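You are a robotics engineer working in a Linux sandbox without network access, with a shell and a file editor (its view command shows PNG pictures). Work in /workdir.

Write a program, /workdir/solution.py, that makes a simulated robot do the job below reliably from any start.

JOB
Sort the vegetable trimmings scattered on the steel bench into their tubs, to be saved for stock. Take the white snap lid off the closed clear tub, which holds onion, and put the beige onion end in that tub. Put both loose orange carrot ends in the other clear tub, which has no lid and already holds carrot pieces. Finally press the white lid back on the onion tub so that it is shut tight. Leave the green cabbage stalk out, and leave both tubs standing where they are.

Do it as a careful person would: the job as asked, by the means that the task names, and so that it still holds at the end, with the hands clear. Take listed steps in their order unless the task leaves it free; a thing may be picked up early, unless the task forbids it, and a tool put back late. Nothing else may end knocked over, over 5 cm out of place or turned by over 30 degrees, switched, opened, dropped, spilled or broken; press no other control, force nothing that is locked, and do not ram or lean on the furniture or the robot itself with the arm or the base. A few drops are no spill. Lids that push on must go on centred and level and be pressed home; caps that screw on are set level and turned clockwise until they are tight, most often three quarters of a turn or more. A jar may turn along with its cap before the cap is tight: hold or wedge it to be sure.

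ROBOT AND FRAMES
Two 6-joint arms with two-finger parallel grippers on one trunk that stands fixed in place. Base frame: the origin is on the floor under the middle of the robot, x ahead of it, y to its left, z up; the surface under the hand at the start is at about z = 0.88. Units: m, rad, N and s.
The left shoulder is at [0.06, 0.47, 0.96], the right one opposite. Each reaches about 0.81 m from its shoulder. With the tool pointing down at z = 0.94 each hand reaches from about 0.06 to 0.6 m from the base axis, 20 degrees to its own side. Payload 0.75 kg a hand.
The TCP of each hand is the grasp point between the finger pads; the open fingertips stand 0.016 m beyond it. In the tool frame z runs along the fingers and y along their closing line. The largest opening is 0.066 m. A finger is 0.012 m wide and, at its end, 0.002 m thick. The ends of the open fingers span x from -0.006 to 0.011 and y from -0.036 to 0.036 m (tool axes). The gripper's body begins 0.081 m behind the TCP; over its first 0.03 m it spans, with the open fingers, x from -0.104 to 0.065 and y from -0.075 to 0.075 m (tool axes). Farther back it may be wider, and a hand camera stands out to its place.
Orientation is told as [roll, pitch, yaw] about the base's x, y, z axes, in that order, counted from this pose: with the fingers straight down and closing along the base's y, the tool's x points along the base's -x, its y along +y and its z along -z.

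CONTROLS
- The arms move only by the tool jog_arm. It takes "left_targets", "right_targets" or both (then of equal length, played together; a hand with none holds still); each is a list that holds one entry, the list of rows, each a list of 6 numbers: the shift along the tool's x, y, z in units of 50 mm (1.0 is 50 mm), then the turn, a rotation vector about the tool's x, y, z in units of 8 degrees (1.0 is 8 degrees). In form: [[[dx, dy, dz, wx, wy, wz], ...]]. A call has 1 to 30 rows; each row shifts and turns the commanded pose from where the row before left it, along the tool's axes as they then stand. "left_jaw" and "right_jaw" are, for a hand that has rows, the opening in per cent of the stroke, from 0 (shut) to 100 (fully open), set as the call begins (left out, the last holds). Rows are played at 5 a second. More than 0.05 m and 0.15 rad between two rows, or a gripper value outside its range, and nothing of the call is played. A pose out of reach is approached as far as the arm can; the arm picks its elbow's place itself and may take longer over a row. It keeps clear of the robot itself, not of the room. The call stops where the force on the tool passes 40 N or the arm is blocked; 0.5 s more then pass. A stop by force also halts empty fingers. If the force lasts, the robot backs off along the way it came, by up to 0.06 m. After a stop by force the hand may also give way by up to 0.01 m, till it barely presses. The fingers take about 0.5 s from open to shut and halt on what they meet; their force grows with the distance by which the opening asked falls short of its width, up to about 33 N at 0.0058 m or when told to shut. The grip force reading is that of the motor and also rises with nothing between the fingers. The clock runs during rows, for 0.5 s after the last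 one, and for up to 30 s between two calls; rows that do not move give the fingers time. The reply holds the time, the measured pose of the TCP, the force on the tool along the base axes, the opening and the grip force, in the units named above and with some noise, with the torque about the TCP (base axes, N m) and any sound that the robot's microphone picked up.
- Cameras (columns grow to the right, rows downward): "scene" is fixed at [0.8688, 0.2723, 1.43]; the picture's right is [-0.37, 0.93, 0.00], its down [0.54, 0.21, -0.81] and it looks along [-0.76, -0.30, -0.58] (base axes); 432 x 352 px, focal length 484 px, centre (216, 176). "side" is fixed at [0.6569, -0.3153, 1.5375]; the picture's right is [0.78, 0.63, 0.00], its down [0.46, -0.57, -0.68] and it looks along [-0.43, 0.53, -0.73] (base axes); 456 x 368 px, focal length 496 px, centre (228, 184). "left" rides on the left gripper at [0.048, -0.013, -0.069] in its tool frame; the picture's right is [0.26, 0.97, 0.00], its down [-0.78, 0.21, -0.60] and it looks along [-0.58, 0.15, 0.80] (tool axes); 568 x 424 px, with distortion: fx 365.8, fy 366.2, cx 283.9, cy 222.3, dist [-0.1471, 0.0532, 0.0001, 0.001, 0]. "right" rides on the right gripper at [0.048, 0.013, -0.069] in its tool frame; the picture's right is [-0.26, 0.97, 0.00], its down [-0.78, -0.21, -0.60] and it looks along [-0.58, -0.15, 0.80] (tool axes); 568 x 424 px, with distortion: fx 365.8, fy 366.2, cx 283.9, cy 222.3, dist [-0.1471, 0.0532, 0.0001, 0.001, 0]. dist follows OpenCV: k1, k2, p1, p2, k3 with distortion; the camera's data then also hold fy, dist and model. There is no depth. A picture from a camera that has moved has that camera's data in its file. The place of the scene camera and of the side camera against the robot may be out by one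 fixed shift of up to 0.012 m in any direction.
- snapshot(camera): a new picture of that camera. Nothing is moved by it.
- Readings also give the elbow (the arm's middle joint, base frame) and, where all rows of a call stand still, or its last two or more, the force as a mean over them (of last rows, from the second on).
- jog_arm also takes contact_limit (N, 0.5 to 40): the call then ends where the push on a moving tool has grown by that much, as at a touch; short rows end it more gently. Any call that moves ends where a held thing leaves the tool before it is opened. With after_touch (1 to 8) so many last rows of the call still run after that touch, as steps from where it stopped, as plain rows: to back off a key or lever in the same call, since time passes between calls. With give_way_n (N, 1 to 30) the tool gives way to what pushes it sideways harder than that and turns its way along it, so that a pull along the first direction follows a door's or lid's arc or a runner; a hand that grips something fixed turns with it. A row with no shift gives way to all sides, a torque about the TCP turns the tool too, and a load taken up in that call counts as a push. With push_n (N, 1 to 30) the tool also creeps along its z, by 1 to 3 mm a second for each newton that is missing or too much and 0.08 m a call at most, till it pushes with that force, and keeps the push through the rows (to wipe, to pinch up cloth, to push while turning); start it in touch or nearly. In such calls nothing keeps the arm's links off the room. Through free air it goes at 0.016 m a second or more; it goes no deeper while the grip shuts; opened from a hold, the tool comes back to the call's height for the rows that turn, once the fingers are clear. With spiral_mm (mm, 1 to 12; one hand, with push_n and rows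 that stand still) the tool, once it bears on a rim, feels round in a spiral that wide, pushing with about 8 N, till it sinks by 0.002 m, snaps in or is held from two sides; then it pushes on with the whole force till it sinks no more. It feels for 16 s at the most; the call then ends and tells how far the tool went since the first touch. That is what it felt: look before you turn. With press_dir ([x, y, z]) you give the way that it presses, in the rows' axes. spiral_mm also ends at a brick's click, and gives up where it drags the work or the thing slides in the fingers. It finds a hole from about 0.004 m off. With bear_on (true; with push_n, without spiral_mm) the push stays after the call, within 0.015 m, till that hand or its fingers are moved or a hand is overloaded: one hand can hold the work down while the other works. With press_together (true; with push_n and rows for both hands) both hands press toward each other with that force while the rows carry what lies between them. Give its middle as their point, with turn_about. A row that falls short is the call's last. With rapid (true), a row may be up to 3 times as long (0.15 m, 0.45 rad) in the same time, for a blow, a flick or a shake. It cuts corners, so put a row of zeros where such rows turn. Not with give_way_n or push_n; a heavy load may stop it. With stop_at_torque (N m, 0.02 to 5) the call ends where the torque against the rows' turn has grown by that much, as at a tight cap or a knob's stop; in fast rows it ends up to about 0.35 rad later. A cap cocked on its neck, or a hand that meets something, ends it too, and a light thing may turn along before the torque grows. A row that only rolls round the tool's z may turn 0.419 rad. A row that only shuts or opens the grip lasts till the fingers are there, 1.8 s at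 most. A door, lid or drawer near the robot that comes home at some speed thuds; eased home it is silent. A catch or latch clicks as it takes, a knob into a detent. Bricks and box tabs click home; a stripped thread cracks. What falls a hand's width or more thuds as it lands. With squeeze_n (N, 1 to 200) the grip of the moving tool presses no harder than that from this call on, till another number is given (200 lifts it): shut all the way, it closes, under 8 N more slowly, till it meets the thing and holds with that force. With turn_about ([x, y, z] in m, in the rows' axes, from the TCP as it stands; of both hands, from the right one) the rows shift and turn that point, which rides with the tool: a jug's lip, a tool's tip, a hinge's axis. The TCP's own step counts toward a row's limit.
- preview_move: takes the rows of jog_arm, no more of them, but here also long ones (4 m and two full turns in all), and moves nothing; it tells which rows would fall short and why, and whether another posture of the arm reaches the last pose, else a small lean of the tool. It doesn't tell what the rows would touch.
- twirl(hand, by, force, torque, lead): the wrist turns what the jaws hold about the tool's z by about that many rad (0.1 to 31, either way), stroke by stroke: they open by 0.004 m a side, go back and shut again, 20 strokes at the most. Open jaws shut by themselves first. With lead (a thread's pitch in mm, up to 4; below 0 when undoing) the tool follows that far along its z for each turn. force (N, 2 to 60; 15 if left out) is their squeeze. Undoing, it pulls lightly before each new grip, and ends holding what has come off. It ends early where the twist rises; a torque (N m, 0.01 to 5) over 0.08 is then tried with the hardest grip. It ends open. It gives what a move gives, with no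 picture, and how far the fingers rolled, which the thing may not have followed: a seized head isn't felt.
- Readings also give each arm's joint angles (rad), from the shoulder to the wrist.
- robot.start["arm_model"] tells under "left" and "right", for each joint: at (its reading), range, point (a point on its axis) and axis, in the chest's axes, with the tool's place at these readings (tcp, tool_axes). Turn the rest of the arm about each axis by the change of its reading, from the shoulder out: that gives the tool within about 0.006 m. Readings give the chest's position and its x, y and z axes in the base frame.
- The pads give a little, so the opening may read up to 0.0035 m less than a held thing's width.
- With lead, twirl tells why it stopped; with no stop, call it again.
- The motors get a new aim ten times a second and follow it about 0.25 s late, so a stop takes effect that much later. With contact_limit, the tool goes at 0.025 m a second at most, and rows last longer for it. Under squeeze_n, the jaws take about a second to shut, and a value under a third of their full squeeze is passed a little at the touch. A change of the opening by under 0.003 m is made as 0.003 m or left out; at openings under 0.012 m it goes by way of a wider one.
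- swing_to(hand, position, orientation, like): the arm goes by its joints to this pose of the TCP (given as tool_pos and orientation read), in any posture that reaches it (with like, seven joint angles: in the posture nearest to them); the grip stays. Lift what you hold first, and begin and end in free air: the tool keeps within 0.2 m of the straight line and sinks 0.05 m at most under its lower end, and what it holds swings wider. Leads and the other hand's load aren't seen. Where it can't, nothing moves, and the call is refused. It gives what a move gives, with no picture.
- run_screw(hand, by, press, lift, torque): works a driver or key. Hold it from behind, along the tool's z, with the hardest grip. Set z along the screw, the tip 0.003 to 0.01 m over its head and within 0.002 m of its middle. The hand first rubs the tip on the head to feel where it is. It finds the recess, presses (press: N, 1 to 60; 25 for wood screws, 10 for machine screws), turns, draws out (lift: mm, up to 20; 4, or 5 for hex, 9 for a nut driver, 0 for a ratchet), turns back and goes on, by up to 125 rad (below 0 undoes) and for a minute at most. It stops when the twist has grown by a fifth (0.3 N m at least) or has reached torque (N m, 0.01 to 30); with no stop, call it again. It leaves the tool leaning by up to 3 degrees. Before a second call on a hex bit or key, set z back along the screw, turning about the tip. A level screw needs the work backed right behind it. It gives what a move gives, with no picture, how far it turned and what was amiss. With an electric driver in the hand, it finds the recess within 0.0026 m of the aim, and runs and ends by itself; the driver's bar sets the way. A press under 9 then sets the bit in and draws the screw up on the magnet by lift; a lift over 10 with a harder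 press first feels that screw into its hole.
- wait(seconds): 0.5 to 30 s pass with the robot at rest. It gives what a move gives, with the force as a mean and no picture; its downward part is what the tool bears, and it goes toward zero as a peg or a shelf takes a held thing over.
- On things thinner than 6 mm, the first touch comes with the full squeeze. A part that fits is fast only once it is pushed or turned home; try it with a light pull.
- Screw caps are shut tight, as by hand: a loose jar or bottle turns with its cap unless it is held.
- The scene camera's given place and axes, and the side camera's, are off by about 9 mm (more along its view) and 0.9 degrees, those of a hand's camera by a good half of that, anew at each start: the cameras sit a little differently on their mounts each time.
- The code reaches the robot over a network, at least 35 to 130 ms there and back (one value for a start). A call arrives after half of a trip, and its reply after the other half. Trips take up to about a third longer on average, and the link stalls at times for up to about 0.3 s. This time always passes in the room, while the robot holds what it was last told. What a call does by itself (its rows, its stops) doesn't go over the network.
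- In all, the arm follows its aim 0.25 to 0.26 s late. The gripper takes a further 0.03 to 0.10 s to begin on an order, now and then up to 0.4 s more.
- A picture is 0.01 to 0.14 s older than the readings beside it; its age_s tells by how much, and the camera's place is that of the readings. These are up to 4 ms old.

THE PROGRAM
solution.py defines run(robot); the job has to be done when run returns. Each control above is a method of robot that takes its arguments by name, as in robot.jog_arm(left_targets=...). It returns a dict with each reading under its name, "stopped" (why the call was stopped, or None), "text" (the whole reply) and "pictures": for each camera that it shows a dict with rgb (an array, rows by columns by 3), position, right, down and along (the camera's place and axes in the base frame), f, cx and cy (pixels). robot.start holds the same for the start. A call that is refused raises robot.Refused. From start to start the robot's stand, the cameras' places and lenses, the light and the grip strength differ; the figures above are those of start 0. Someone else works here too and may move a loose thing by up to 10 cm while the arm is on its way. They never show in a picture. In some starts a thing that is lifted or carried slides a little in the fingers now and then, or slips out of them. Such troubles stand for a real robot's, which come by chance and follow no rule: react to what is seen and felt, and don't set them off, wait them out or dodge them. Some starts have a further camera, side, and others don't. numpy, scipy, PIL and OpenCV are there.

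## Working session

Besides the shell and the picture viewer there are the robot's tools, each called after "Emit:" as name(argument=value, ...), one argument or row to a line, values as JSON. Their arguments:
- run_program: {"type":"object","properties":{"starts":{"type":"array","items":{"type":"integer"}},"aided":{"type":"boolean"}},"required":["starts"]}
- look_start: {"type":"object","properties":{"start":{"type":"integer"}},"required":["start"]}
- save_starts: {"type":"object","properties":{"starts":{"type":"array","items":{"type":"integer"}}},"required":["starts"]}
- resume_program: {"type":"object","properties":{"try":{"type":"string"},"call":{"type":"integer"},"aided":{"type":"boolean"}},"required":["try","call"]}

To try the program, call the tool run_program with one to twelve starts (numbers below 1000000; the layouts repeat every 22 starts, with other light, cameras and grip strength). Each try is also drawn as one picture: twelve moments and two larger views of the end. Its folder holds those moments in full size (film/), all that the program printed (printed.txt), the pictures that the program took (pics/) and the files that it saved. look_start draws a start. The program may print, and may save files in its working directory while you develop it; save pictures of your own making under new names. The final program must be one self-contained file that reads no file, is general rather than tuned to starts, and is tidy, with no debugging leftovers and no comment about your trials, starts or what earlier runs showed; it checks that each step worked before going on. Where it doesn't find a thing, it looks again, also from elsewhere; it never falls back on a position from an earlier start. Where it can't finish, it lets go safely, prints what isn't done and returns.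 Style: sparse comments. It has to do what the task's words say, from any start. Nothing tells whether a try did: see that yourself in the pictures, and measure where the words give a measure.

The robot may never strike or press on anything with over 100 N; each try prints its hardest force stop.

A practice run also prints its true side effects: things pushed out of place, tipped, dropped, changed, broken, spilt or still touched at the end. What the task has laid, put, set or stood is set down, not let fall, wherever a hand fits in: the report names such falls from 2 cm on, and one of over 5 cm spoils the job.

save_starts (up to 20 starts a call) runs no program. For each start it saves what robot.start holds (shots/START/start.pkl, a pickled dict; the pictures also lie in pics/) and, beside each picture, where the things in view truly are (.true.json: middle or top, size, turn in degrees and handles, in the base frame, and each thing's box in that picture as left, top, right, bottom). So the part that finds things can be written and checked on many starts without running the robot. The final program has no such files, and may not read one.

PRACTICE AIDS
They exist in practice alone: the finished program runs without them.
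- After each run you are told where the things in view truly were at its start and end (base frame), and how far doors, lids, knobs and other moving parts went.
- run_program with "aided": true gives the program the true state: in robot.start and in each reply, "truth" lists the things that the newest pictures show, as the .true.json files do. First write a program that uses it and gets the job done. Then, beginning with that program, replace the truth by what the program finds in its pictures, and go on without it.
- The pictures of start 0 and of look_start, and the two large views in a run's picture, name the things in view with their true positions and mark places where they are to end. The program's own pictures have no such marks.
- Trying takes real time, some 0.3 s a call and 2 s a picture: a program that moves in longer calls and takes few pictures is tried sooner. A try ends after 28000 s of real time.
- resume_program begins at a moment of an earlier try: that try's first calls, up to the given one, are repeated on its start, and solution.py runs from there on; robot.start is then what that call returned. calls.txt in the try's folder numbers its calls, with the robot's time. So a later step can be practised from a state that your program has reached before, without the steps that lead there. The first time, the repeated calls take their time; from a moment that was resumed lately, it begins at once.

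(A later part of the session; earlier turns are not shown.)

```bash
cd /workdir; cat > summ.py <<'E'
import pickle, json, glob, numpy as np, sys
def truth(s):
    T={}
    for f in glob.glob(f'shots/{s}/pics/*.true.json'):
        for t in json.load(open(f))['things']:
            T[(t['name'],tuple(t.get('centre',t.get('top',[0,0,0]))))]=t
    return list(T.values())
if __name__=='__main__':
  for s in range(40):
    d=pickle.load(open(f'shots/{s}/start.pkl','rb'))
    print('==',s,list(d['pictures']), d['left_tool_pos'], d['right_tool_pos'], d['chest position'], 'sh', d['arm_model']['left']['point'][1])
    for t in sorted(truth(s),key=lambda t:t['name']):
        if t['name'] in('peeled onion half','old carrot piece'): continue
        print('   ',t['name'],t.get('centre'),t['size'],t['yaw'],t['tilt'],t['foot_top_z'])
E
python3 summ.py | head -330
```

```text
== 0 ['scene', 'right', 'left', 'side'] [0.3001, 0.1896, 1.1492] [0.2764, -0.0882, 1.1481] [0.0, -0.0001, 0.9601] sh [0.06, 0.47, 0.0]
    cabbage stalk [0.371, 0.36, 0.89] [0.055, 0.034, 0.022] 90.0 5 [0.878, 0.903]
    carrot end [0.352, 0.153, 0.889] [0.055, 0.034, 0.022] 91.0 15 [0.87, 0.908]
    carrot end [0.455, 0.11, 0.888] [0.055, 0.034, 0.022] 91.0 24 [0.871, 0.905]
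    food tub [0.45, -0.02, 0.921] [0.114, 0.114, 0.082] 90.0 0 [0.88, 0.962]
    food tub [0.45, 0.24, 0.921] [0.114, 0.114, 0.082] 90.0 0 [0.88, 0.962]
    food tub lid [0.45, -0.02, 0.961] [0.122, 0.122, 0.01] 90.0 0 [0.956, 0.966]
    fork [0.627, 0.205, 0.885] [0.195, 0.024, 0.01] 178.0 0 [0.88, 0.89]
    onion end [0.349, 0.059, 0.89] [0.055, 0.034, 0.022] 90.0 9 [0.874, 0.905]
    ramekin [0.41, -0.16, 0.9] [0.074, 0.067, 0.04] 90.0 0 [0.88, 0.92]
    table spoon [0.623, 0.25, 0.885] [0.19, 0.04, 0.01] -179.0 0 [0.88, 0.89]
    table spoon [0.621, 0.34, 0.885] [0.19, 0.04, 0.01] -177.0 0 [0.88, 0.89]
== 1 ['scene', 'right', 'left', 'side'] [0.2587, 0.1325, 1.1489] [0.3002, -0.4698, 1.1583] [0.0001, -0.0001, 0.96] sh [0.06, 0.47, 0.0]
    cabbage stalk [0.321, 0.36, 0.89] [0.055, 0.034, 0.022] 90.0 5 [0.878, 0.903]
    carrot end [0.302, 0.153, 0.889] [0.055, 0.034, 0.022] 91.0 15 [0.87, 0.908]
    carrot end [0.405, 0.11, 0.888] [0.055, 0.034, 0.022] 91.0 24 [0.871, 0.905]
    food tub [0.4, -0.02, 0.921] [0.114, 0.114, 0.082] 90.0 0 [0.88, 0.962]
    food tub [0.4, 0.24, 0.921] [0.114, 0.114, 0.082] 90.0 0 [0.88, 0.962]
    food tub lid [0.4, -0.02, 0.961] [0.122, 0.122, 0.01] 90.0 0 [0.956, 0.966]
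    fork [0.577, 0.205, 0.885] [0.195, 0.024, 0.01] 178.0 0 [0.88, 0.89]
    fork [0.587, 0.295, 0.885] [0.195, 0.024, 0.01] -177.0 0 [0.88, 0.89]
    onion end [0.299, 0.059, 0.89] [0.055, 0.034, 0.022] 90.0 9 [0.874, 0.905]
    ramekin [0.36, -0.16, 0.9] [0.074, 0.067, 0.04] 90.0 0 [0.88, 0.92]
    table spoon [0.573, 0.25, 0.885] [0.19, 0.04, 0.01] -179.0 0 [0.88, 0.89]
    table spoon [0.571, 0.34, 0.885] [0.19, 0.04, 0.01] -177.0 0 [0.88, 0.89]
== 2 ['scene', 'right', 'left', 'side'] [0.3137, 0.2778, 1.1499] [0.3008, -0.4698, 1.1587] [-0.0, 0.0001, 0.96] sh [0.06, 0.47, 0.0]
    cabbage stalk [0.321, 0.41, 0.89] [0.055, 0.034, 0.022] 90.0 5 [0.878, 0.903]
    carrot end [0.302, 0.203, 0.889] [0.055, 0.034, 0.022] 91.0 15 [0.87, 0.908]
    carrot end [0.405, 0.16, 0.888] [0.055, 0.034, 0.022] 91.0 24 [0.871, 0.905]
    food tub [0.4, 0.03, 0.921] [0.114, 0.114, 0.082] 90.0 0 [0.88, 0.962]
    food tub [0.4, 0.29, 0.921] [0.114, 0.114, 0.082] 90.0 0 [0.88, 0.962]
    food tub lid [0.4, 0.03, 0.961] [0.122, 0.122, 0.01] 90.0 0 [0.956, 0.966]
    fork [0.577, 0.255, 0.885] [0.195, 0.024, 0.01] 178.0 0 [0.88, 0.89]
    fork [0.587, 0.345, 0.885] [0.195, 0.024, 0.01] -177.0 0 [0.88, 0.89]
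    onion end [0.299, 0.109, 0.89] [0.055, 0.034, 0.022] 90.0 9 [0.874, 0.905]
    table spoon [0.573, 0.3, 0.885] [0.19, 0.04, 0.01] -179.0 0 [0.88, 0.89]
    table spoon [0.571, 0.39, 0.885] [0.19, 0.04, 0.01] -177.0 0 [0.88, 0.89]
== 3 ['scene', 'right', 'left', 'side'] [0.3021, 0.1859, 1.1486] [0.2783, -0.0825, 1.1482] [-0.0001, 0.0001, 0.9601] sh [0.06, 0.47, 0.0]
    cabbage stalk [0.371, 0.36, 0.89] [0.055, 0.034, 0.022] 90.0 5 [0.878, 0.903]
    carrot end [0.352, 0.153, 0.889] [0.055, 0.034, 0.022] 91.0 15 [0.87, 0.908]
    carrot end [0.455, 0.11, 0.888] [0.055, 0.034, 0.022] 91.0 24 [0.871, 0.905]
    food tub [0.45, -0.02, 0.921] [0.114, 0.114, 0.082] 90.0 0 [0.88, 0.962]
    food tub [0.45, 0.24, 0.921] [0.114, 0.114, 0.082] 90.0 0 [0.88, 0.962]
    food tub lid [0.45, -0.02, 0.961] [0.122, 0.122, 0.01] 90.0 0 [0.956, 0.966]
    fork [0.627, 0.205, 0.885] [0.195, 0.024, 0.01] 178.0 0 [0.88, 0.89]
    fork [0.637, 0.295, 0.885] [0.195, 0.024, 0.01] -177.0 0 [0.88, 0.89]
    onion end [0.349, 0.059, 0.89] [0.055, 0.034, 0.022] 90.0 9 [0.874, 0.905]
    ramekin [0.41, -0.16, 0.9] [0.074, 0.067, 0.04] 90.0 0 [0.88, 0.92]
    table spoon [0.623, 0.25, 0.885] [0.19, 0.04, 0.01] -179.0 0 [0.88, 0.89]
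    table spoon [0.621, 0.34, 0.885] [0.19, 0.04, 0.01] -177.0 0 [0.88, 0.89]
== 4 ['scene', 'right', 'left', 'side'] [0.2545, 0.139, 1.1748] [0.2816, -0.0712, 1.1484] [0.0002, 0.0001, 0.96] sh [0.06, 0.47, 0.0]
    cabbage stalk [0.321, 0.36, 0.89] [0.055, 0.034, 0.022] 90.0 5 [0.878, 0.903]
    carrot end [0.302, 0.153, 0.889] [0.055, 0.034, 0.022] 91.0 15 [0.87, 0.908]
    carrot end [0.405, 0.11, 0.888] [0.055, 0.034, 0.022] 91.0 24 [0.871, 0.905]
    food tub [0.4, -0.02, 0.921] [0.114, 0.114, 0.082] 90.0 0 [0.88, 0.962]
    food tub [0.4, 0.24, 0.921] [0.114, 0.114, 0.082] 90.0 0 [0.88, 0.962]
    food tub lid [0.4, -0.02, 0.961] [0.122, 0.122, 0.01] 90.0 0 [0.956, 0.966]
    fork [0.577, 0.205, 0.885] [0.195, 0.024, 0.01] 178.0 0 [0.88, 0.89]
    onion end [0.299, 0.059, 0.89] [0.055, 0.034, 0.022] 90.0 9 [0.874, 0.905]
    ramekin [0.36, -0.16, 0.9] [0.074, 0.067, 0.04] 90.0 0 [0.88, 0.92]
    table spoon [0.573, 0.25, 0.885] [0.19, 0.04, 0.01] -179.0 0 [0.88, 0.89]
== 5 ['scene', 'right', 'left', 'side'] [0.2953, 0.1967, 1.1487] [0.3003, -0.4697, 1.1583] [-0.0001, -0.0001, 0.9601] sh [0.06, 0.47, 0.0]
    cabbage stalk [0.321, 0.41, 0.89] [0.055, 0.034, 0.022] 90.0 5 [0.878, 0.903]
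    carrot end [0.302, 0.203, 0.889] [0.055, 0.034, 0.022] 91.0 15 [0.87, 0.908]
    carrot end [0.405, 0.16, 0.888] [0.055, 0.034, 0.022] 91.0 24 [0.871, 0.905]
    food tub [0.4, 0.03, 0.921] [0.114, 0.114, 0.082] 90.0 0 [0.88, 0.962]
    food tub [0.4, 0.29, 0.921] [0.114, 0.114, 0.082] 90.0 0 [0.88, 0.962]
    food tub lid [0.4, 0.03, 0.961] [0.122, 0.122, 0.01] 90.0 0 [0.956, 0.966]
    fork [0.577, 0.255, 0.885] [0.195, 0.024, 0.01] 178.0 0 [0.88, 0.89]
    fork [0.587, 0.345, 0.885] [0.195, 0.024, 0.01] -177.0 0 [0.88, 0.89]
    onion end [0.299, 0.109, 0.89] [0.055, 0.034, 0.022] 90.0 9 [0.874, 0.905]
    ramekin [0.36, -0.11, 0.9] [0.074, 0.067, 0.04] 90.0 0 [0.88, 0.92]
    table spoon [0.573, 0.3, 0.885] [0.19, 0.04, 0.01] -179.0 0 [0.88, 0.89]
== 6 ['scene', 'right', 'left', 'side'] [0.3071, 0.1776, 1.1483] [0.2722, -0.1001, 1.1479] [0.0, -0.0002, 0.9601] sh [0.06, 0.47, 0.0]
    cabbage stalk [0.37, 0.36, 0.89] [0.055, 0.034, 0.022] 90.0 5 [0.878, 0.903]
    carrot end [0.351, 0.153, 0.889] [0.055, 0.034, 0.022] 91.0 15 [0.87, 0.908]
    carrot end [0.455, 0.111, 0.888] [0.055, 0.034, 0.022] 91.0 24 [0.871, 0.905]
    food tub [0.45, -0.02, 0.921] [0.114, 0.114, 0.082] 90.0 0 [0.88, 0.962]
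    food tub [0.45, 0.24, 0.921] [0.114, 0.114, 0.082] 90.0 0 [0.88, 0.962]
    food tub lid [0.45, -0.02, 0.961] [0.122, 0.122, 0.01] 90.0 0 [0.956, 0.966]
    fork [0.626, 0.205, 0.885] [0.195, 0.024, 0.01] 178.0 0 [0.88, 0.89]
    fork [0.637, 0.295, 0.885] [0.195, 0.024, 0.01] -177.0 0 [0.88, 0.89]
    onion end [0.349, 0.059, 0.89] [0.055, 0.034, 0.022] 90.0 9 [0.874, 0.905]
    ramekin [0.41, -0.16, 0.9] [0.074, 0.067, 0.04] 90.0 0 [0.88, 0.92]
    table spoon [0.622, 0.25, 0.885] [0.19, 0.04, 0.01] -179.0 0 [0.88, 0.89]
    table spoon [0.621, 0.34, 0.885] [0.19, 0.04, 0.01] -177.0 0 [0.88, 0.89]
== 7 ['scene', 'right', 'left', 'side'] [0.2629, 0.1224, 1.1488] [0.2824, -0.0667, 1.148] [0.0001, 0.0, 0.96] sh [0.06, 0.47, 0.0]
    cabbage stalk [0.321, 0.36, 0.89] [0.055, 0.034, 0.022] 90.0 5 [0.878, 0.903]
    carrot end [0.302, 0.153, 0.889] [0.055, 0.034, 0.022] 91.0 15 [0.87, 0.908]
    carrot end [0.405, 0.11, 0.888] [0.055, 0.034, 0.022] 91.0 24 [0.871, 0.905]
    food tub [0.4, -0.02, 0.921] [0.114, 0.114, 0.082] 90.0 0 [0.88, 0.962]
    food tub [0.4, 0.24, 0.921] [0.114, 0.114, 0.082] 90.0 0 [0.88, 0.962]
    food tub lid [0.4, -0.02, 0.961] [0.122, 0.122, 0.01] 90.0 0 [0.956, 0.966]
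    fork [0.577, 0.205, 0.885] [0.195, 0.024, 0.01] 178.0 0 [0.88, 0.89]
    fork [0.587, 0.295, 0.885] [0.195, 0.024, 0.01] -177.0 0 [0.88, 0.89]
    onion end [0.299, 0.059, 0.89] [0.055, 0.034, 0.022] 90.0 9 [0.874, 0.905]
    ramekin [0.36, -0.16, 0.9] [0.074, 0.067, 0.04] 90.0 0 [0.88, 0.92]
    table spoon [0.573, 0.25, 0.885] [0.19, 0.04, 0.01] -179.0 0 [0.88, 0.89]
    table spoon [0.571, 0.34, 0.885] [0.19, 0.04, 0.01] -177.0 0 [0.88, 0.89]
== 8 ['scene', 'right', 'left', 'side'] [0.3021, 0.1856, 1.1497] [0.3005, -0.4705, 1.1581] [-0.0002, -0.0001, 0.9599] sh [0.06, 0.47, 0.0]
    cabbage stalk [0.321, 0.41, 0.89] [0.055, 0.034, 0.022] 90.0 5 [0.878, 0.903]
    carrot end [0.302, 0.203, 0.889] [0.055, 0.034, 0.022] 91.0 15 [0.87, 0.908]
    carrot end [0.405, 0.16, 0.888] [0.055, 0.034, 0.022] 91.0 24 [0.871, 0.905]
    food tub [0.4, 0.03, 0.921] [0.114, 0.114, 0.082] 90.0 0 [0.88, 0.962]
    food tub [0.4, 0.29, 0.921] [0.114, 0.114, 0.082] 90.0 0 [0.88, 0.962]
    food tub lid [0.4, 0.03, 0.961] [0.122, 0.122, 0.01] 90.0 0 [0.956, 0.966]
    fork [0.577, 0.255, 0.885] [0.195, 0.024, 0.01] 178.0 0 [0.88, 0.89]
    fork [0.587, 0.345, 0.885] [0.195, 0.024, 0.01] -177.0 0 [0.88, 0.89]
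    onion end [0.299, 0.109, 0.89] [0.055, 0.034, 0.022] 90.0 9 [0.874, 0.905]
    ramekin [0.36, -0.11, 0.9] [0.074, 0.067, 0.04] 90.0 0 [0.88, 0.92]
    table spoon [0.573, 0.3, 0.885] [0.19, 0.04, 0.01] -179.0 0 [0.88, 0.89]
== 9 ['scene', 'right', 'left', 'side'] [0.3089, 0.1752, 1.1493] [0.2801, -0.076, 1.1476] [-0.0001, 0.0001, 0.96] sh [0.06, 0.47, 0.0]
    cabbage stalk [0.371, 0.36, 0.89] [0.055, 0.034, 0.022] 90.0 5 [0.878, 0.903]
    carrot end [0.352, 0.153, 0.889] [0.055, 0.034, 0.022] 91.0 15 [0.87, 0.908]
    carrot end [0.455, 0.11, 0.888] [0.055, 0.034, 0.022] 91.0 24 [0.871, 0.905]
    food tub [0.45, -0.02, 0.921] [0.114, 0.114, 0.082] 90.0 0 [0.88, 0.962]
    food tub [0.45, 0.24, 0.921] [0.114, 0.114, 0.082] 90.0 0 [0.88, 0.962]
    food tub lid [0.45, -0.02, 0.961] [0.122, 0.122, 0.01] 90.0 0 [0.956, 0.966]
    fork [0.627, 0.205, 0.885] [0.195, 0.024, 0.01] 178.0 0 [0.88, 0.89]
    onion end [0.349, 0.059, 0.89] [0.055, 0.034, 0.022] 90.0 9 [0.874, 0.905]
    ramekin [0.41, -0.16, 0.9] [0.074, 0.067, 0.04] 90.0 0 [0.88, 0.92]
    table spoon [0.623, 0.25, 0.885] [0.19, 0.04, 0.01] -179.0 0 [0.88, 0.89]
    table spoon [0.621, 0.34, 0.885] [0.19, 0.04, 0.01] -177.0 0 [0.88, 0.89]
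== 10 ['scene', 'right', 'left', 'side'] [0.2932, 0.1992, 1.1488] [0.2771, -0.0868, 1.1484] [0.0, 0.0, 0.96] sh [0.06, 0.47, 0.0]
    cabbage stalk [0.321, 0.36, 0.89] [0.055, 0.034, 0.022] 90.0 5 [0.878, 0.903]
    carrot end [0.302, 0.153, 0.889] [0.055, 0.034, 0.022] 91.0 15 [0.87, 0.908]
    carrot end [0.405, 0.11, 0.888] [0.055, 0.034, 0.022] 91.0 24 [0.871, 0.905]
    food tub [0.4, -0.02, 0.921] [0.114, 0.114, 0.082] 90.0 0 [0.88, 0.962]
    food tub [0.4, 0.24, 0.921] [0.114, 0.114, 0.082] 90.0 0 [0.88, 0.962]
    food tub lid [0.4, -0.02, 0.961] [0.122, 0.122, 0.01] 90.0 0 [0.956, 0.966]
    fork [0.577, 0.205, 0.885] [0.195, 0.024, 0.01] 178.0 0 [0.88, 0.89]
    fork [0.587, 0.295, 0.885] [0.195, 0.024, 0.01] -177.0 0 [0.88, 0.89]
    onion end [0.299, 0.059, 0.89] [0.055, 0.034, 0.022] 90.0 9 [0.874, 0.905]
    ramekin [0.36, -0.16, 0.9] [0.074, 0.067, 0.04] 90.0 0 [0.88, 0.92]
    table spoon [0.573, 0.25, 0.885] [0.19, 0.04, 0.01] -179.0 0 [0.88, 0.89]
    table spoon [0.571, 0.34, 0.885] [0.19, 0.04, 0.01] -177.0 0 [0.88, 0.89]
== 11 ['scene', 'right', 'left', 'side'] [0.2692, 0.2309, 1.1498] [0.3005, -0.4703, 1.158] [0.0, 0.0, 0.96] sh [0.06, 0.47, 0.0]
    cabbage stalk [0.321, 0.41, 0.89] [0.055, 0.034, 0.022] 90.0 5 [0.878, 0.903]
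    carrot end [0.302, 0.203, 0.889] [0.055, 0.034, 0.022] 91.0 15 [0.87, 0.908]
    carrot end [0.405, 0.16, 0.888] [0.055, 0.034, 0.022] 91.0 24 [0.871, 0.905]
    food tub [0.4, 0.03, 0.921] [0.114, 0.114, 0.082] 90.0 0 [0.88, 0.962]
    food tub [0.4, 0.29, 0.921] [0.114, 0.114, 0.082] 90.0 0 [0.88, 0.962]
    food tub lid [0.4, 0.03, 0.961] [0.122, 0.122, 0.01] 90.0 0 [0.956, 0.966]
    fork [0.577, 0.255, 0.885] [0.195, 0.024, 0.01] 178.0 0 [0.88, 0.89]
    fork [0.587, 0.345, 0.885] [0.195, 0.024, 0.01] -177.0 0 [0.88, 0.89]
    onion end [0.299, 0.109, 0.89] [0.055, 0.034, 0.022] 90.0 9 [0.874, 0.905]
    ramekin [0.36, -0.11, 0.9] [0.074, 0.067, 0.04] 90.0 0 [0.88, 0.92]
    table spoon [0.573, 0.3, 0.885] [0.19, 0.04, 0.01] -179.0 0 [0.88, 0.89]
    table spoon [0.571, 0.39, 0.885] [0.19, 0.04, 0.01] -177.0 0 [0.88, 0.89]
== 12 ['scene', 'right', 'left', 'side'] [0.3098, 0.1722, 1.1491] [0.273, -0.0994, 1.1479] [0.0, 0.0001, 0.96] sh [0.06, 0.47, 0.0]
    cabbage stalk [0.371, 0.36, 0.89] [0.055, 0.034, 0.022] 90.0 5 [0.878, 0.903]
    carrot end [0.352, 0.153, 0.889] [0.055, 0.034, 0.022] 91.0 15 [0.87, 0.908]
    carrot end [0.455, 0.11, 0.888] [0.055, 0.034, 0.022] 91.0 24 [0.871, 0.905]
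    food tub [0.45, -0.02, 0.921] [0.114, 0.114, 0.082] 90.0 0 [0.88, 0.962]
    food tub [0.45, 0.24, 0.921] [0.114, 0.114, 0.082] 90.0 0 [0.88, 0.962]
    food tub lid [0.45, -0.02, 0.961] [0.122, 0.122, 0.01] 90.0 0 [0.956, 0.966]
    fork [0.627, 0.205, 0.885] [0.195, 0.024, 0.01] 178.0 0 [0.88, 0.89]
    onion end [0.349, 0.059, 0.89] [0.055, 0.034, 0.022] 90.0 9 [0.874, 0.905]
    ramekin [0.41, -0.16, 0.9] [0.074, 0.067, 0.04] 90.0 0 [0.88, 0.92]
    table spoon [0.623, 0.25, 0.885] [0.19, 0.04, 0.01] -179.0 0 [0.88, 0.89]
    table spoon [0.621, 0.34, 0.885] [0.19, 0.04, 0.01] -177.0 0 [0.88, 0.89]
== 13 ['scene', 'right', 'left', 'side'] [0.2614, 0.1259, 1.1494] [0.2769, -0.0857, 1.1485] [0.0001, -0.0, 0.9599] sh [0.06, 0.47, 0.0]
    cabbage stalk [0.321, 0.36, 0.89] [0.055, 0.034, 0.022] 90.0 5 [0.878, 0.903]
    carrot end [0.302, 0.153, 0.889] [0.055, 0.034, 0.022] 91.0 15 [0.87, 0.908]
    carrot end [0.405, 0.11, 0.888] [0.055, 0.034, 0.022] 91.0 24 [0.871, 0.905]
    food tub [0.4, -0.02, 0.921] [0.114, 0.114, 0.082] 90.0 0 [0.88, 0.962]
    food tub [0.4, 0.24, 0.921] [0.114, 0.114, 0.082] 90.0 0 [0.88, 0.962]
    food tub lid [0.4, -0.02, 0.961] [0.122, 0.122, 0.01] 90.0 0 [0.956, 0.966]
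    fork [0.577, 0.205, 0.885] [0.195, 0.024, 0.01] 178.0 0 [0.88, 0.89]
    fork [0.587, 0.295, 0.885] [0.195, 0.024, 0.01] -177.0 0 [0.88, 0.89]
    onion end [0.299, 0.059, 0.89] [0.055, 0.034, 0.022] 90.0 9 [0.874, 0.905]
    ramekin [0.36, -0.16, 0.9] [0.074, 0.067, 0.04] 90.0 0 [0.88, 0.92]
    table spoon [0.573, 0.25, 0.885] [0.19, 0.04, 0.01] -179.0 0 [0.88, 0.89]
    table spoon [0.571, 0.34, 0.885] [0.19, 0.04, 0.01] -177.0 0 [0.88, 0.89]
== 14 ['scene', 'right', 'left', 'side'] [0.3097, 0.2813, 1.15] [0.3008, -0.4698, 1.1584] [0.0001, -0.0001, 0.9598] sh [0.06, 0.47, 0.0]
    cabbage stalk [0.321, 0.41, 0.89] [0.055, 0.034, 0.022] 90.0 5 [0.878, 0.903]
    carrot end [0.302, 0.203, 0.889] [0.055, 0.034, 0.022] 91.0 15 [0.87, 0.908]
    carrot end [0.405, 0.16, 0.888] [0.055, 0.034, 0.022] 91.0 24 [0.871, 0.905]
    food tub [0.4, 0.03, 0.921] [0.114, 0.114, 0.082] 90.0 0 [0.88, 0.962]
    food tub [0.4, 0.29, 0.921] [0.114, 0.114, 0.082] 90.0 0 [0.88, 0.962]
    food tub lid [0.4, 0.03, 0.961] [0.122, 0.122, 0.01] 90.0 0 [0.956, 0.966]
    fork [0.577, 0.255, 0.885] [0.195, 0.024, 0.01] 178.0 0 [0.88, 0.89]
    fork [0.587, 0.345, 0.885] [0.195, 0.024, 0.01] -177.0 0 [0.88, 0.89]
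    onion end [0.299, 0.109, 0.89] [0.055, 0.034, 0.022] 90.0 9 [0.874, 0.905]
    table spoon [0.573, 0.3, 0.885] [0.19, 0.04, 0.01] -179.0 0 [0.88, 0.89]
    table spoon [0.571, 0.39, 0.885] [0.19, 0.04, 0.01] -177.0 0 [0.88, 0.89]
== 15 ['scene', 'right', 'left', 'side'] [0.308, 0.1759, 1.1697] [0.2722, -0.1007, 1.1479] [0.0, -0.0001, 0.9598] sh [0.06, 0.47, 0.0]
    cabbage stalk [0.371, 0.36, 0.89] [0.055, 0.034, 0.022] 90.0 5 [0.878, 0.903]
    carrot end [0.352, 0.153, 0.889] [0.055, 0.034, 0.022] 91.0 15 [0.87, 0.908]
    carrot end [0.455, 0.11, 0.888] [0.055, 0.034, 0.022] 91.0 24 [0.871, 0.905]
    food tub [0.45, -0.02, 0.921] [0.114, 0.114, 0.082] 90.0 0 [0.88, 0.962]
    food tub [0.45, 0.24, 0.921] [0.114, 0.114, 0.082] 90.0 0 [0.88, 0.962]
    food tub lid [0.45, -0.02, 0.961] [0.122, 0.122, 0.01] 90.0 0 [0.956, 0.966]
    fork [0.627, 0.205, 0.885] [0.195, 0.024, 0.01] 178.0 0 [0.88, 0.89]
    fork [0.637, 0.295, 0.885] [0.195, 0.024, 0.01] -177.0 0 [0.88, 0.89]
    onion end [0.349, 0.059, 0.89] [0.055, 0.034, 0.022] 90.0 9 [0.874, 0.905]
    ramekin [0.41, -0.16, 0.9] [0.074, 0.067, 0.04] 90.0 0 [0.88, 0.92]
    table spoon [0.623, 0.25, 0.885] [0.19, 0.04, 0.01] -179.0 0 [0.88, 0.89]
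    table spoon [0.621, 0.34, 0.885] [0.19, 0.04, 0.01] -177.0 0 [0.88, 0.89]
== 16 ['scene', 'right', 'left', 'side'] [0.2616, 0.1266, 1.1489] [0.2747, -0.0929, 1.1482] [0.0001, 0.0001, 0.9601] sh [0.06, 0.47, 0.0]
    cabbage stalk [0.321, 0.36, 0.89] [0.055, 0.034, 0.022] 90.0 5 [0.878, 0.903]
    carrot end [0.302, 0.153, 0.889] [0.055, 0.034, 0.022] 91.0 15 [0.87, 0.908]
    carrot end [0.405, 0.11, 0.888] [0.055, 0.034, 0.022] 91.0 24 [0.871, 0.905]
    dinner plate [0.6, -0.26, 0.892] [0.26, 0.256, 0.024] 90.0 0 [0.88, 0.904]
    food tub [0.4, -0.02, 0.921] [0.114, 0.114, 0.082] 90.0 0 [0.88, 0.962]
    food tub [0.4, 0.24, 0.921] [0.114, 0.114, 0.082] 90.0 0 [0.88, 0.962]
    food tub lid [0.4, -0.02, 0.961] [0.122, 0.122, 0.01] 90.0 0 [0.956, 0.966]
    fork [0.577, 0.205, 0.885] [0.195, 0.024, 0.01] 178.0 0 [0.88, 0.89]
    onion end [0.299, 0.059, 0.89] [0.055, 0.034, 0.022] 90.0 9 [0.874, 0.905]
    ramekin [0.36, -0.16, 0.9] [0.074, 0.067, 0.04] 90.0 0 [0.88, 0.92]
    table spoon [0.573, 0.25, 0.885] [0.19, 0.04, 0.01] -179.0 0 [0.88, 0.89]
== 17 ['scene', 'right', 'left', 'side'] [0.2892, 0.2054, 1.1493] [0.3006, -0.4697, 1.1585] [0.0001, -0.0, 0.96] sh [0.06, 0.47, 0.0]
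    cabbage stalk [0.321, 0.41, 0.89] [0.055, 0.034, 0.022] 90.0 5 [0.878, 0.903]
    carrot end [0.302, 0.203, 0.889] [0.055, 0.034, 0.022] 91.0 15 [0.87, 0.908]
    carrot end [0.405, 0.16, 0.888] [0.055, 0.034, 0.022] 91.0 24 [0.871, 0.905]
    food tub [0.4, 0.03, 0.921] [0.114, 0.114, 0.082] 90.0 0 [0.88, 0.962]
    food tub [0.4, 0.29, 0.921] [0.114, 0.114, 0.082] 90.0 0 [0.88, 0.962]
    food tub lid [0.4, 0.03, 0.961] [0.122, 0.122, 0.01] 90.0 0 [0.956, 0.966]
    fork [0.577, 0.255, 0.885] [0.195, 0.024, 0.01] 178.0 0 [0.88, 0.89]
    onion end [0.299, 0.109, 0.89] [0.055, 0.034, 0.022] 90.0 9 [0.874, 0.905]
    ramekin [0.36, -0.11, 0.9] [0.074, 0.067, 0.04] 90.0 0 [0.88, 0.92]
    table spoon [0.573, 0.3, 0.885] [0.19, 0.04, 0.01] -179.0 0 [0.88, 0.89]
    table spoon [0.571, 0.39, 0.885] [0.19, 0.04, 0.01] -177.0 0 [0.88, 0.89]
== 18 ['scene', 'right', 'left', 'side'] [0.295, 0.1962, 1.1493] [0.2828, -0.0674, 1.1474] [-0.0, -0.0, 0.96] sh [0.06, 0.47, 0.0]
    cabbage stalk [0.371, 0.36, 0.89] [0.055, 0.034, 0.022] 90.0 5 [0.878, 0.903]
    carrot end [0.352, 0.153, 0.889] [0.055, 0.034, 0.022] 91.0 15 [0.87, 0.908]
    carrot end [0.455, 0.11, 0.888] [0.055, 0.034, 0.022] 91.0 24 [0.871, 0.905]
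    food tub [0.45, -0.02, 0.921] [0.114, 0.114, 0.082] 90.0 0 [0.88, 0.962]
    food tub [0.45, 0.24, 0.921] [0.114, 0.114, 0.082] 90.0 0 [0.88, 0.962]
    food tub lid [0.45, -0.02, 0.961] [0.122, 0.122, 0.01] 90.0 0 [0.956, 0.966]
    fork [0.627, 0.205, 0.885] [0.195, 0.024, 0.01] 178.0 0 [0.88, 0.89]
    fork [0.637, 0.295, 0.885] [0.195, 0.024, 0.01] -177.0 0 [0.88, 0.89]
    onion end [0.349, 0.059, 0.89] [0.055, 0.034, 0.022] 90.0 9 [0.874, 0.905]
    ramekin [0.41, -0.16, 0.9] [0.074, 0.067, 0.04] 90.0 0 [0.88, 0.92]
    table spoon [0.623, 0.25, 0.885] [0.19, 0.04, 0.01] -179.0 0 [0.88, 0.89]
    table spoon [0.621, 0.34, 0.885] [0.19, 0.04, 0.01] -177.0 0 [0.88, 0.89]
== 19 ['scene', 'right', 'left', 'side'] [0.2902, 0.2035, 1.1498] [0.2753, -0.0919, 1.1475] [0.0, 0.0001, 0.9599] sh [0.06, 0.47, 0.0]
    cabbage stalk [0.321, 0.36, 0.89] [0.055, 0.034, 0.022] 90.0 5 [0.878, 0.903]
    carrot end [0.302, 0.153, 0.889] [0.055, 0.034, 0.022] 91.0 15 [0.87, 0.908]
    carrot end [0.405, 0.11, 0.888] [0.055, 0.034, 0.022] 91.0 24 [0.871, 0.905]
    food tub [0.4, -0.02, 0.921] [0.114, 0.114, 0.082] 90.0 0 [0.88, 0.962]
    food tub [0.4, 0.24, 0.921] [0.114, 0.114, 0.082] 90.0 0 [0.88, 0.962]
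    food tub lid [0.4, -0.02, 0.961] [0.122, 0.122, 0.01] 90.0 0 [0.956, 0.966]
    fork [0.577, 0.205, 0.885] [0.195, 0.024, 0.01] 178.0 0 [0.88, 0.89]
    fork [0.587, 0.295, 0.885] [0.195, 0.024, 0.01] -177.0 0 [0.88, 0.89]
    onion end [0.299, 0.059, 0.89] [0.055, 0.034, 0.022] 90.0 9 [0.874, 0.905]
    ramekin [0.36, -0.16, 0.9] [0.074, 0.067, 0.04] 90.0 0 [0.88, 0.92]
    table spoon [0.573, 0.25, 0.885] [0.19, 0.04, 0.01] -179.0 0 [0.88, 0.89]
    table spoon [0.571, 0.34, 0.885] [0.19, 0.04, 0.01] -177.0 0 [0.88, 0.89]
== 20 ['scene', 'right', 'left', 'side'] [0.3125, 0.2783, 1.1498] [0.3008, -0.4704, 1.1583] [0.0, 0.0002, 0.96] sh [0.06, 0.47, 0.0]
    cabbage stalk [0.321, 0.41, 0.89] [0.055, 0.034, 0.022] 90.0 5 [0.878, 0.903]
    carrot end [0.302, 0.203, 0.889] [0.055, 0.034, 0.022] 91.0 15 [0.87, 0.908]
    carrot end [0.405, 0.16, 0.888] [0.055, 0.034, 0.022] 91.0 24 [0.871, 0.905]
    food tub [0.4, 0.03, 0.921] [0.114, 0.114, 0.082] 90.0 0 [0.88, 0.962]
    food tub [0.4, 0.29, 0.921] [0.114, 0.114, 0.082] 90.0 0 [0.88, 0.962]
    food tub lid [0.4, 0.03, 0.961] [0.122, 0.122, 0.01] 90.0 0 [0.956, 0.966]
    fork [0.577, 0.255, 0.885] [0.195, 0.024, 0.01] 178.0 0 [0.88, 0.89]
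    fork [0.587, 0.345, 0.885] [0.195, 0.024, 0.01] -177.0 0 [0.88, 0.89]
    onion end [0.299, 0.109, 0.89] [0.055, 0.034, 0.022] 90.0 9 [0.874, 0.905]Traceback (most recent call last):
  File "/workdir/summ.py", line 14, in <module>
    print('   ',t['name'],t.get('centre'),t['size'],t['yaw'],t['tilt'],t['foot_top_z'])
                                          ~^^^^^^^^
KeyError: 'size'
```

```bash
cd /workdir; python3 - <<'E'
from summ import *
from PIL import Image
for s in range(20,40):
    d=pickle.load(open(f'shots/{s}/start.pkl','rb'))
    T=truth(s)
    print(s,list(d['pictures']), d['left_tool_pos'], d['right_tool_pos'],[t['centre'] for t in T if 'lid' in t['name']],[t['centre'] for t in T if t['name']=='onion end'],[t for t in T if 'size' not in t])
for cam in ['scene','side','left','right']:
    ims=[]
    for s in range(12):
        d=pickle.load(open(f'shots/{s}/start.pkl','rb'))
        ims.append(d['pictures'][cam]['rgb'])
    H=max(i.shape[0] for i in ims);W=max(i.shape[1] for i in ims)
    M=np.zeros((H*3,W*4,3),np.uint8)
    for k,i in enumerate(ims): M[k//4*H:k//4*H+i.shape[0],k%4*W:k%4*W+i.shape[1]]=i
    Image.fromarray(M).save(f'/tmp/m_{cam}.png')
E
```

```text
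20 ['scene', 'right', 'left', 'side'] [0.3125, 0.2783, 1.1498] [0.3008, -0.4704, 1.1583] [[0.4, 0.03, 0.961]] [[0.299, 0.109, 0.89]] [{'name': 'sponge', 'centre': [0.54, 0.49, 0.896], 'corners': [[0.49, 0.469, 0.898], [0.58, 0.454, 0.898], [0.59, 0.511, 0.898], [0.5, 0.526, 0.898]], 'top_z': 0.912, 'box': [347, 263, 411, 340]}]
21 ['scene', 'right', 'left', 'side'] [0.2992, 0.1907, 1.1484] [0.2738, -0.0968, 1.1487] [[0.45, -0.02, 0.961]] [[0.349, 0.059, 0.89]] []
22 ['scene', 'right', 'left', 'side'] [0.2601, 0.129, 1.1489] [0.2845, -0.0628, 1.1472] [[0.45, -0.02, 0.961]] [[0.349, 0.059, 0.89]] []
23 ['scene', 'right', 'left', 'side'] [0.2907, 0.2035, 1.1491] [0.3002, -0.4699, 1.1583] [[0.4, -0.02, 0.961]] [[0.299, 0.059, 0.89]] []
24 ['scene', 'right', 'left', 'side'] [0.29, 0.2041, 1.1495] [0.3007, -0.4697, 1.1586] [[0.4, 0.03, 0.961]] [[0.299, 0.109, 0.89]] []
25 ['scene', 'right', 'left', 'side'] [0.2955, 0.1961, 1.1489] [0.2736, -0.0972, 1.1484] [[0.45, -0.02, 0.961]] [[0.349, 0.059, 0.89]] []
26 ['scene', 'right', 'left', 'side'] [0.2602, 0.129, 1.1486] [0.2766, -0.0879, 1.1487] [[0.4, -0.02, 0.961]] [[0.299, 0.059, 0.89]] []
27 ['scene', 'right', 'left', 'side'] [0.2674, 0.2332, 1.1759] [0.3004, -0.4697, 1.1582] [[0.4, 0.03, 0.961]] [[0.299, 0.109, 0.89]] []
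28 ['scene', 'right', 'left', 'side'] [0.2586, 0.132, 1.148] [0.2716, -0.1021, 1.1482] [[0.45, -0.02, 0.961]] [[0.349, 0.059, 0.89]] []
29 ['scene', 'right', 'left', 'side'] [0.2627, 0.1225, 1.1489] [0.27, -0.1062, 1.1484] [[0.4, -0.02, 0.961]] [[0.299, 0.059, 0.89]] []
30 ['scene', 'right', 'left', 'side'] [0.3166, 0.2743, 1.1497] [0.2826, -0.0665, 1.1478] [[0.4, 0.03, 0.961]] [[0.299, 0.109, 0.89]] []
31 ['scene', 'right', 'left', 'side'] [0.2614, 0.1266, 1.1489] [0.2693, -0.1084, 1.1482] [[0.45, -0.02, 0.961]] [[0.349, 0.059, 0.89]] []
32 ['scene', 'right', 'left', 'side'] [0.3076, 0.1759, 1.1485] [0.2719, -0.1011, 1.1483] [[0.4, -0.02, 0.961]] [[0.299, 0.059, 0.89]] []
33 ['scene', 'right', 'left', 'side'] [0.3127, 0.2781, 1.1498] [0.3006, -0.4704, 1.1581] [[0.4, 0.03, 0.961]] [[0.299, 0.109, 0.89]] []
34 ['scene', 'right', 'left', 'side'] [0.26, 0.1289, 1.1489] [0.2785, -0.0836, 1.1481] [[0.45, -0.02, 0.961]] [[0.349, 0.059, 0.89]] []
35 ['scene', 'right', 'left', 'side'] [0.3067, 0.1772, 1.1492] [0.2699, -0.1042, 1.149] [[0.4, -0.02, 0.961]] [[0.299, 0.059, 0.89]] []
36 ['scene', 'right', 'left', 'side'] [0.2761, 0.2219, 1.1499] [0.3006, -0.4696, 1.1585] [[0.4, 0.03, 0.961]] [[0.299, 0.109, 0.89]] []
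37 ['scene', 'right', 'left', 'side'] [0.2951, 0.1963, 1.1727] [0.2819, -0.0698, 1.1475] [[0.45, -0.02, 0.961]] [[0.349, 0.059, 0.89]] []
38 ['scene', 'right', 'left', 'side'] [0.3083, 0.1758, 1.1487] [0.2761, -0.0887, 1.1483] [[0.4, -0.02, 0.961]] [[0.299, 0.059, 0.89]] []
39 ['scene', 'right', 'left', 'side'] [0.2981, 0.192, 1.1494] [0.3007, -0.4698, 1.1585] [[0.4, 0.03, 0.961]] [[0.299, 0.109, 0.89]] []
```

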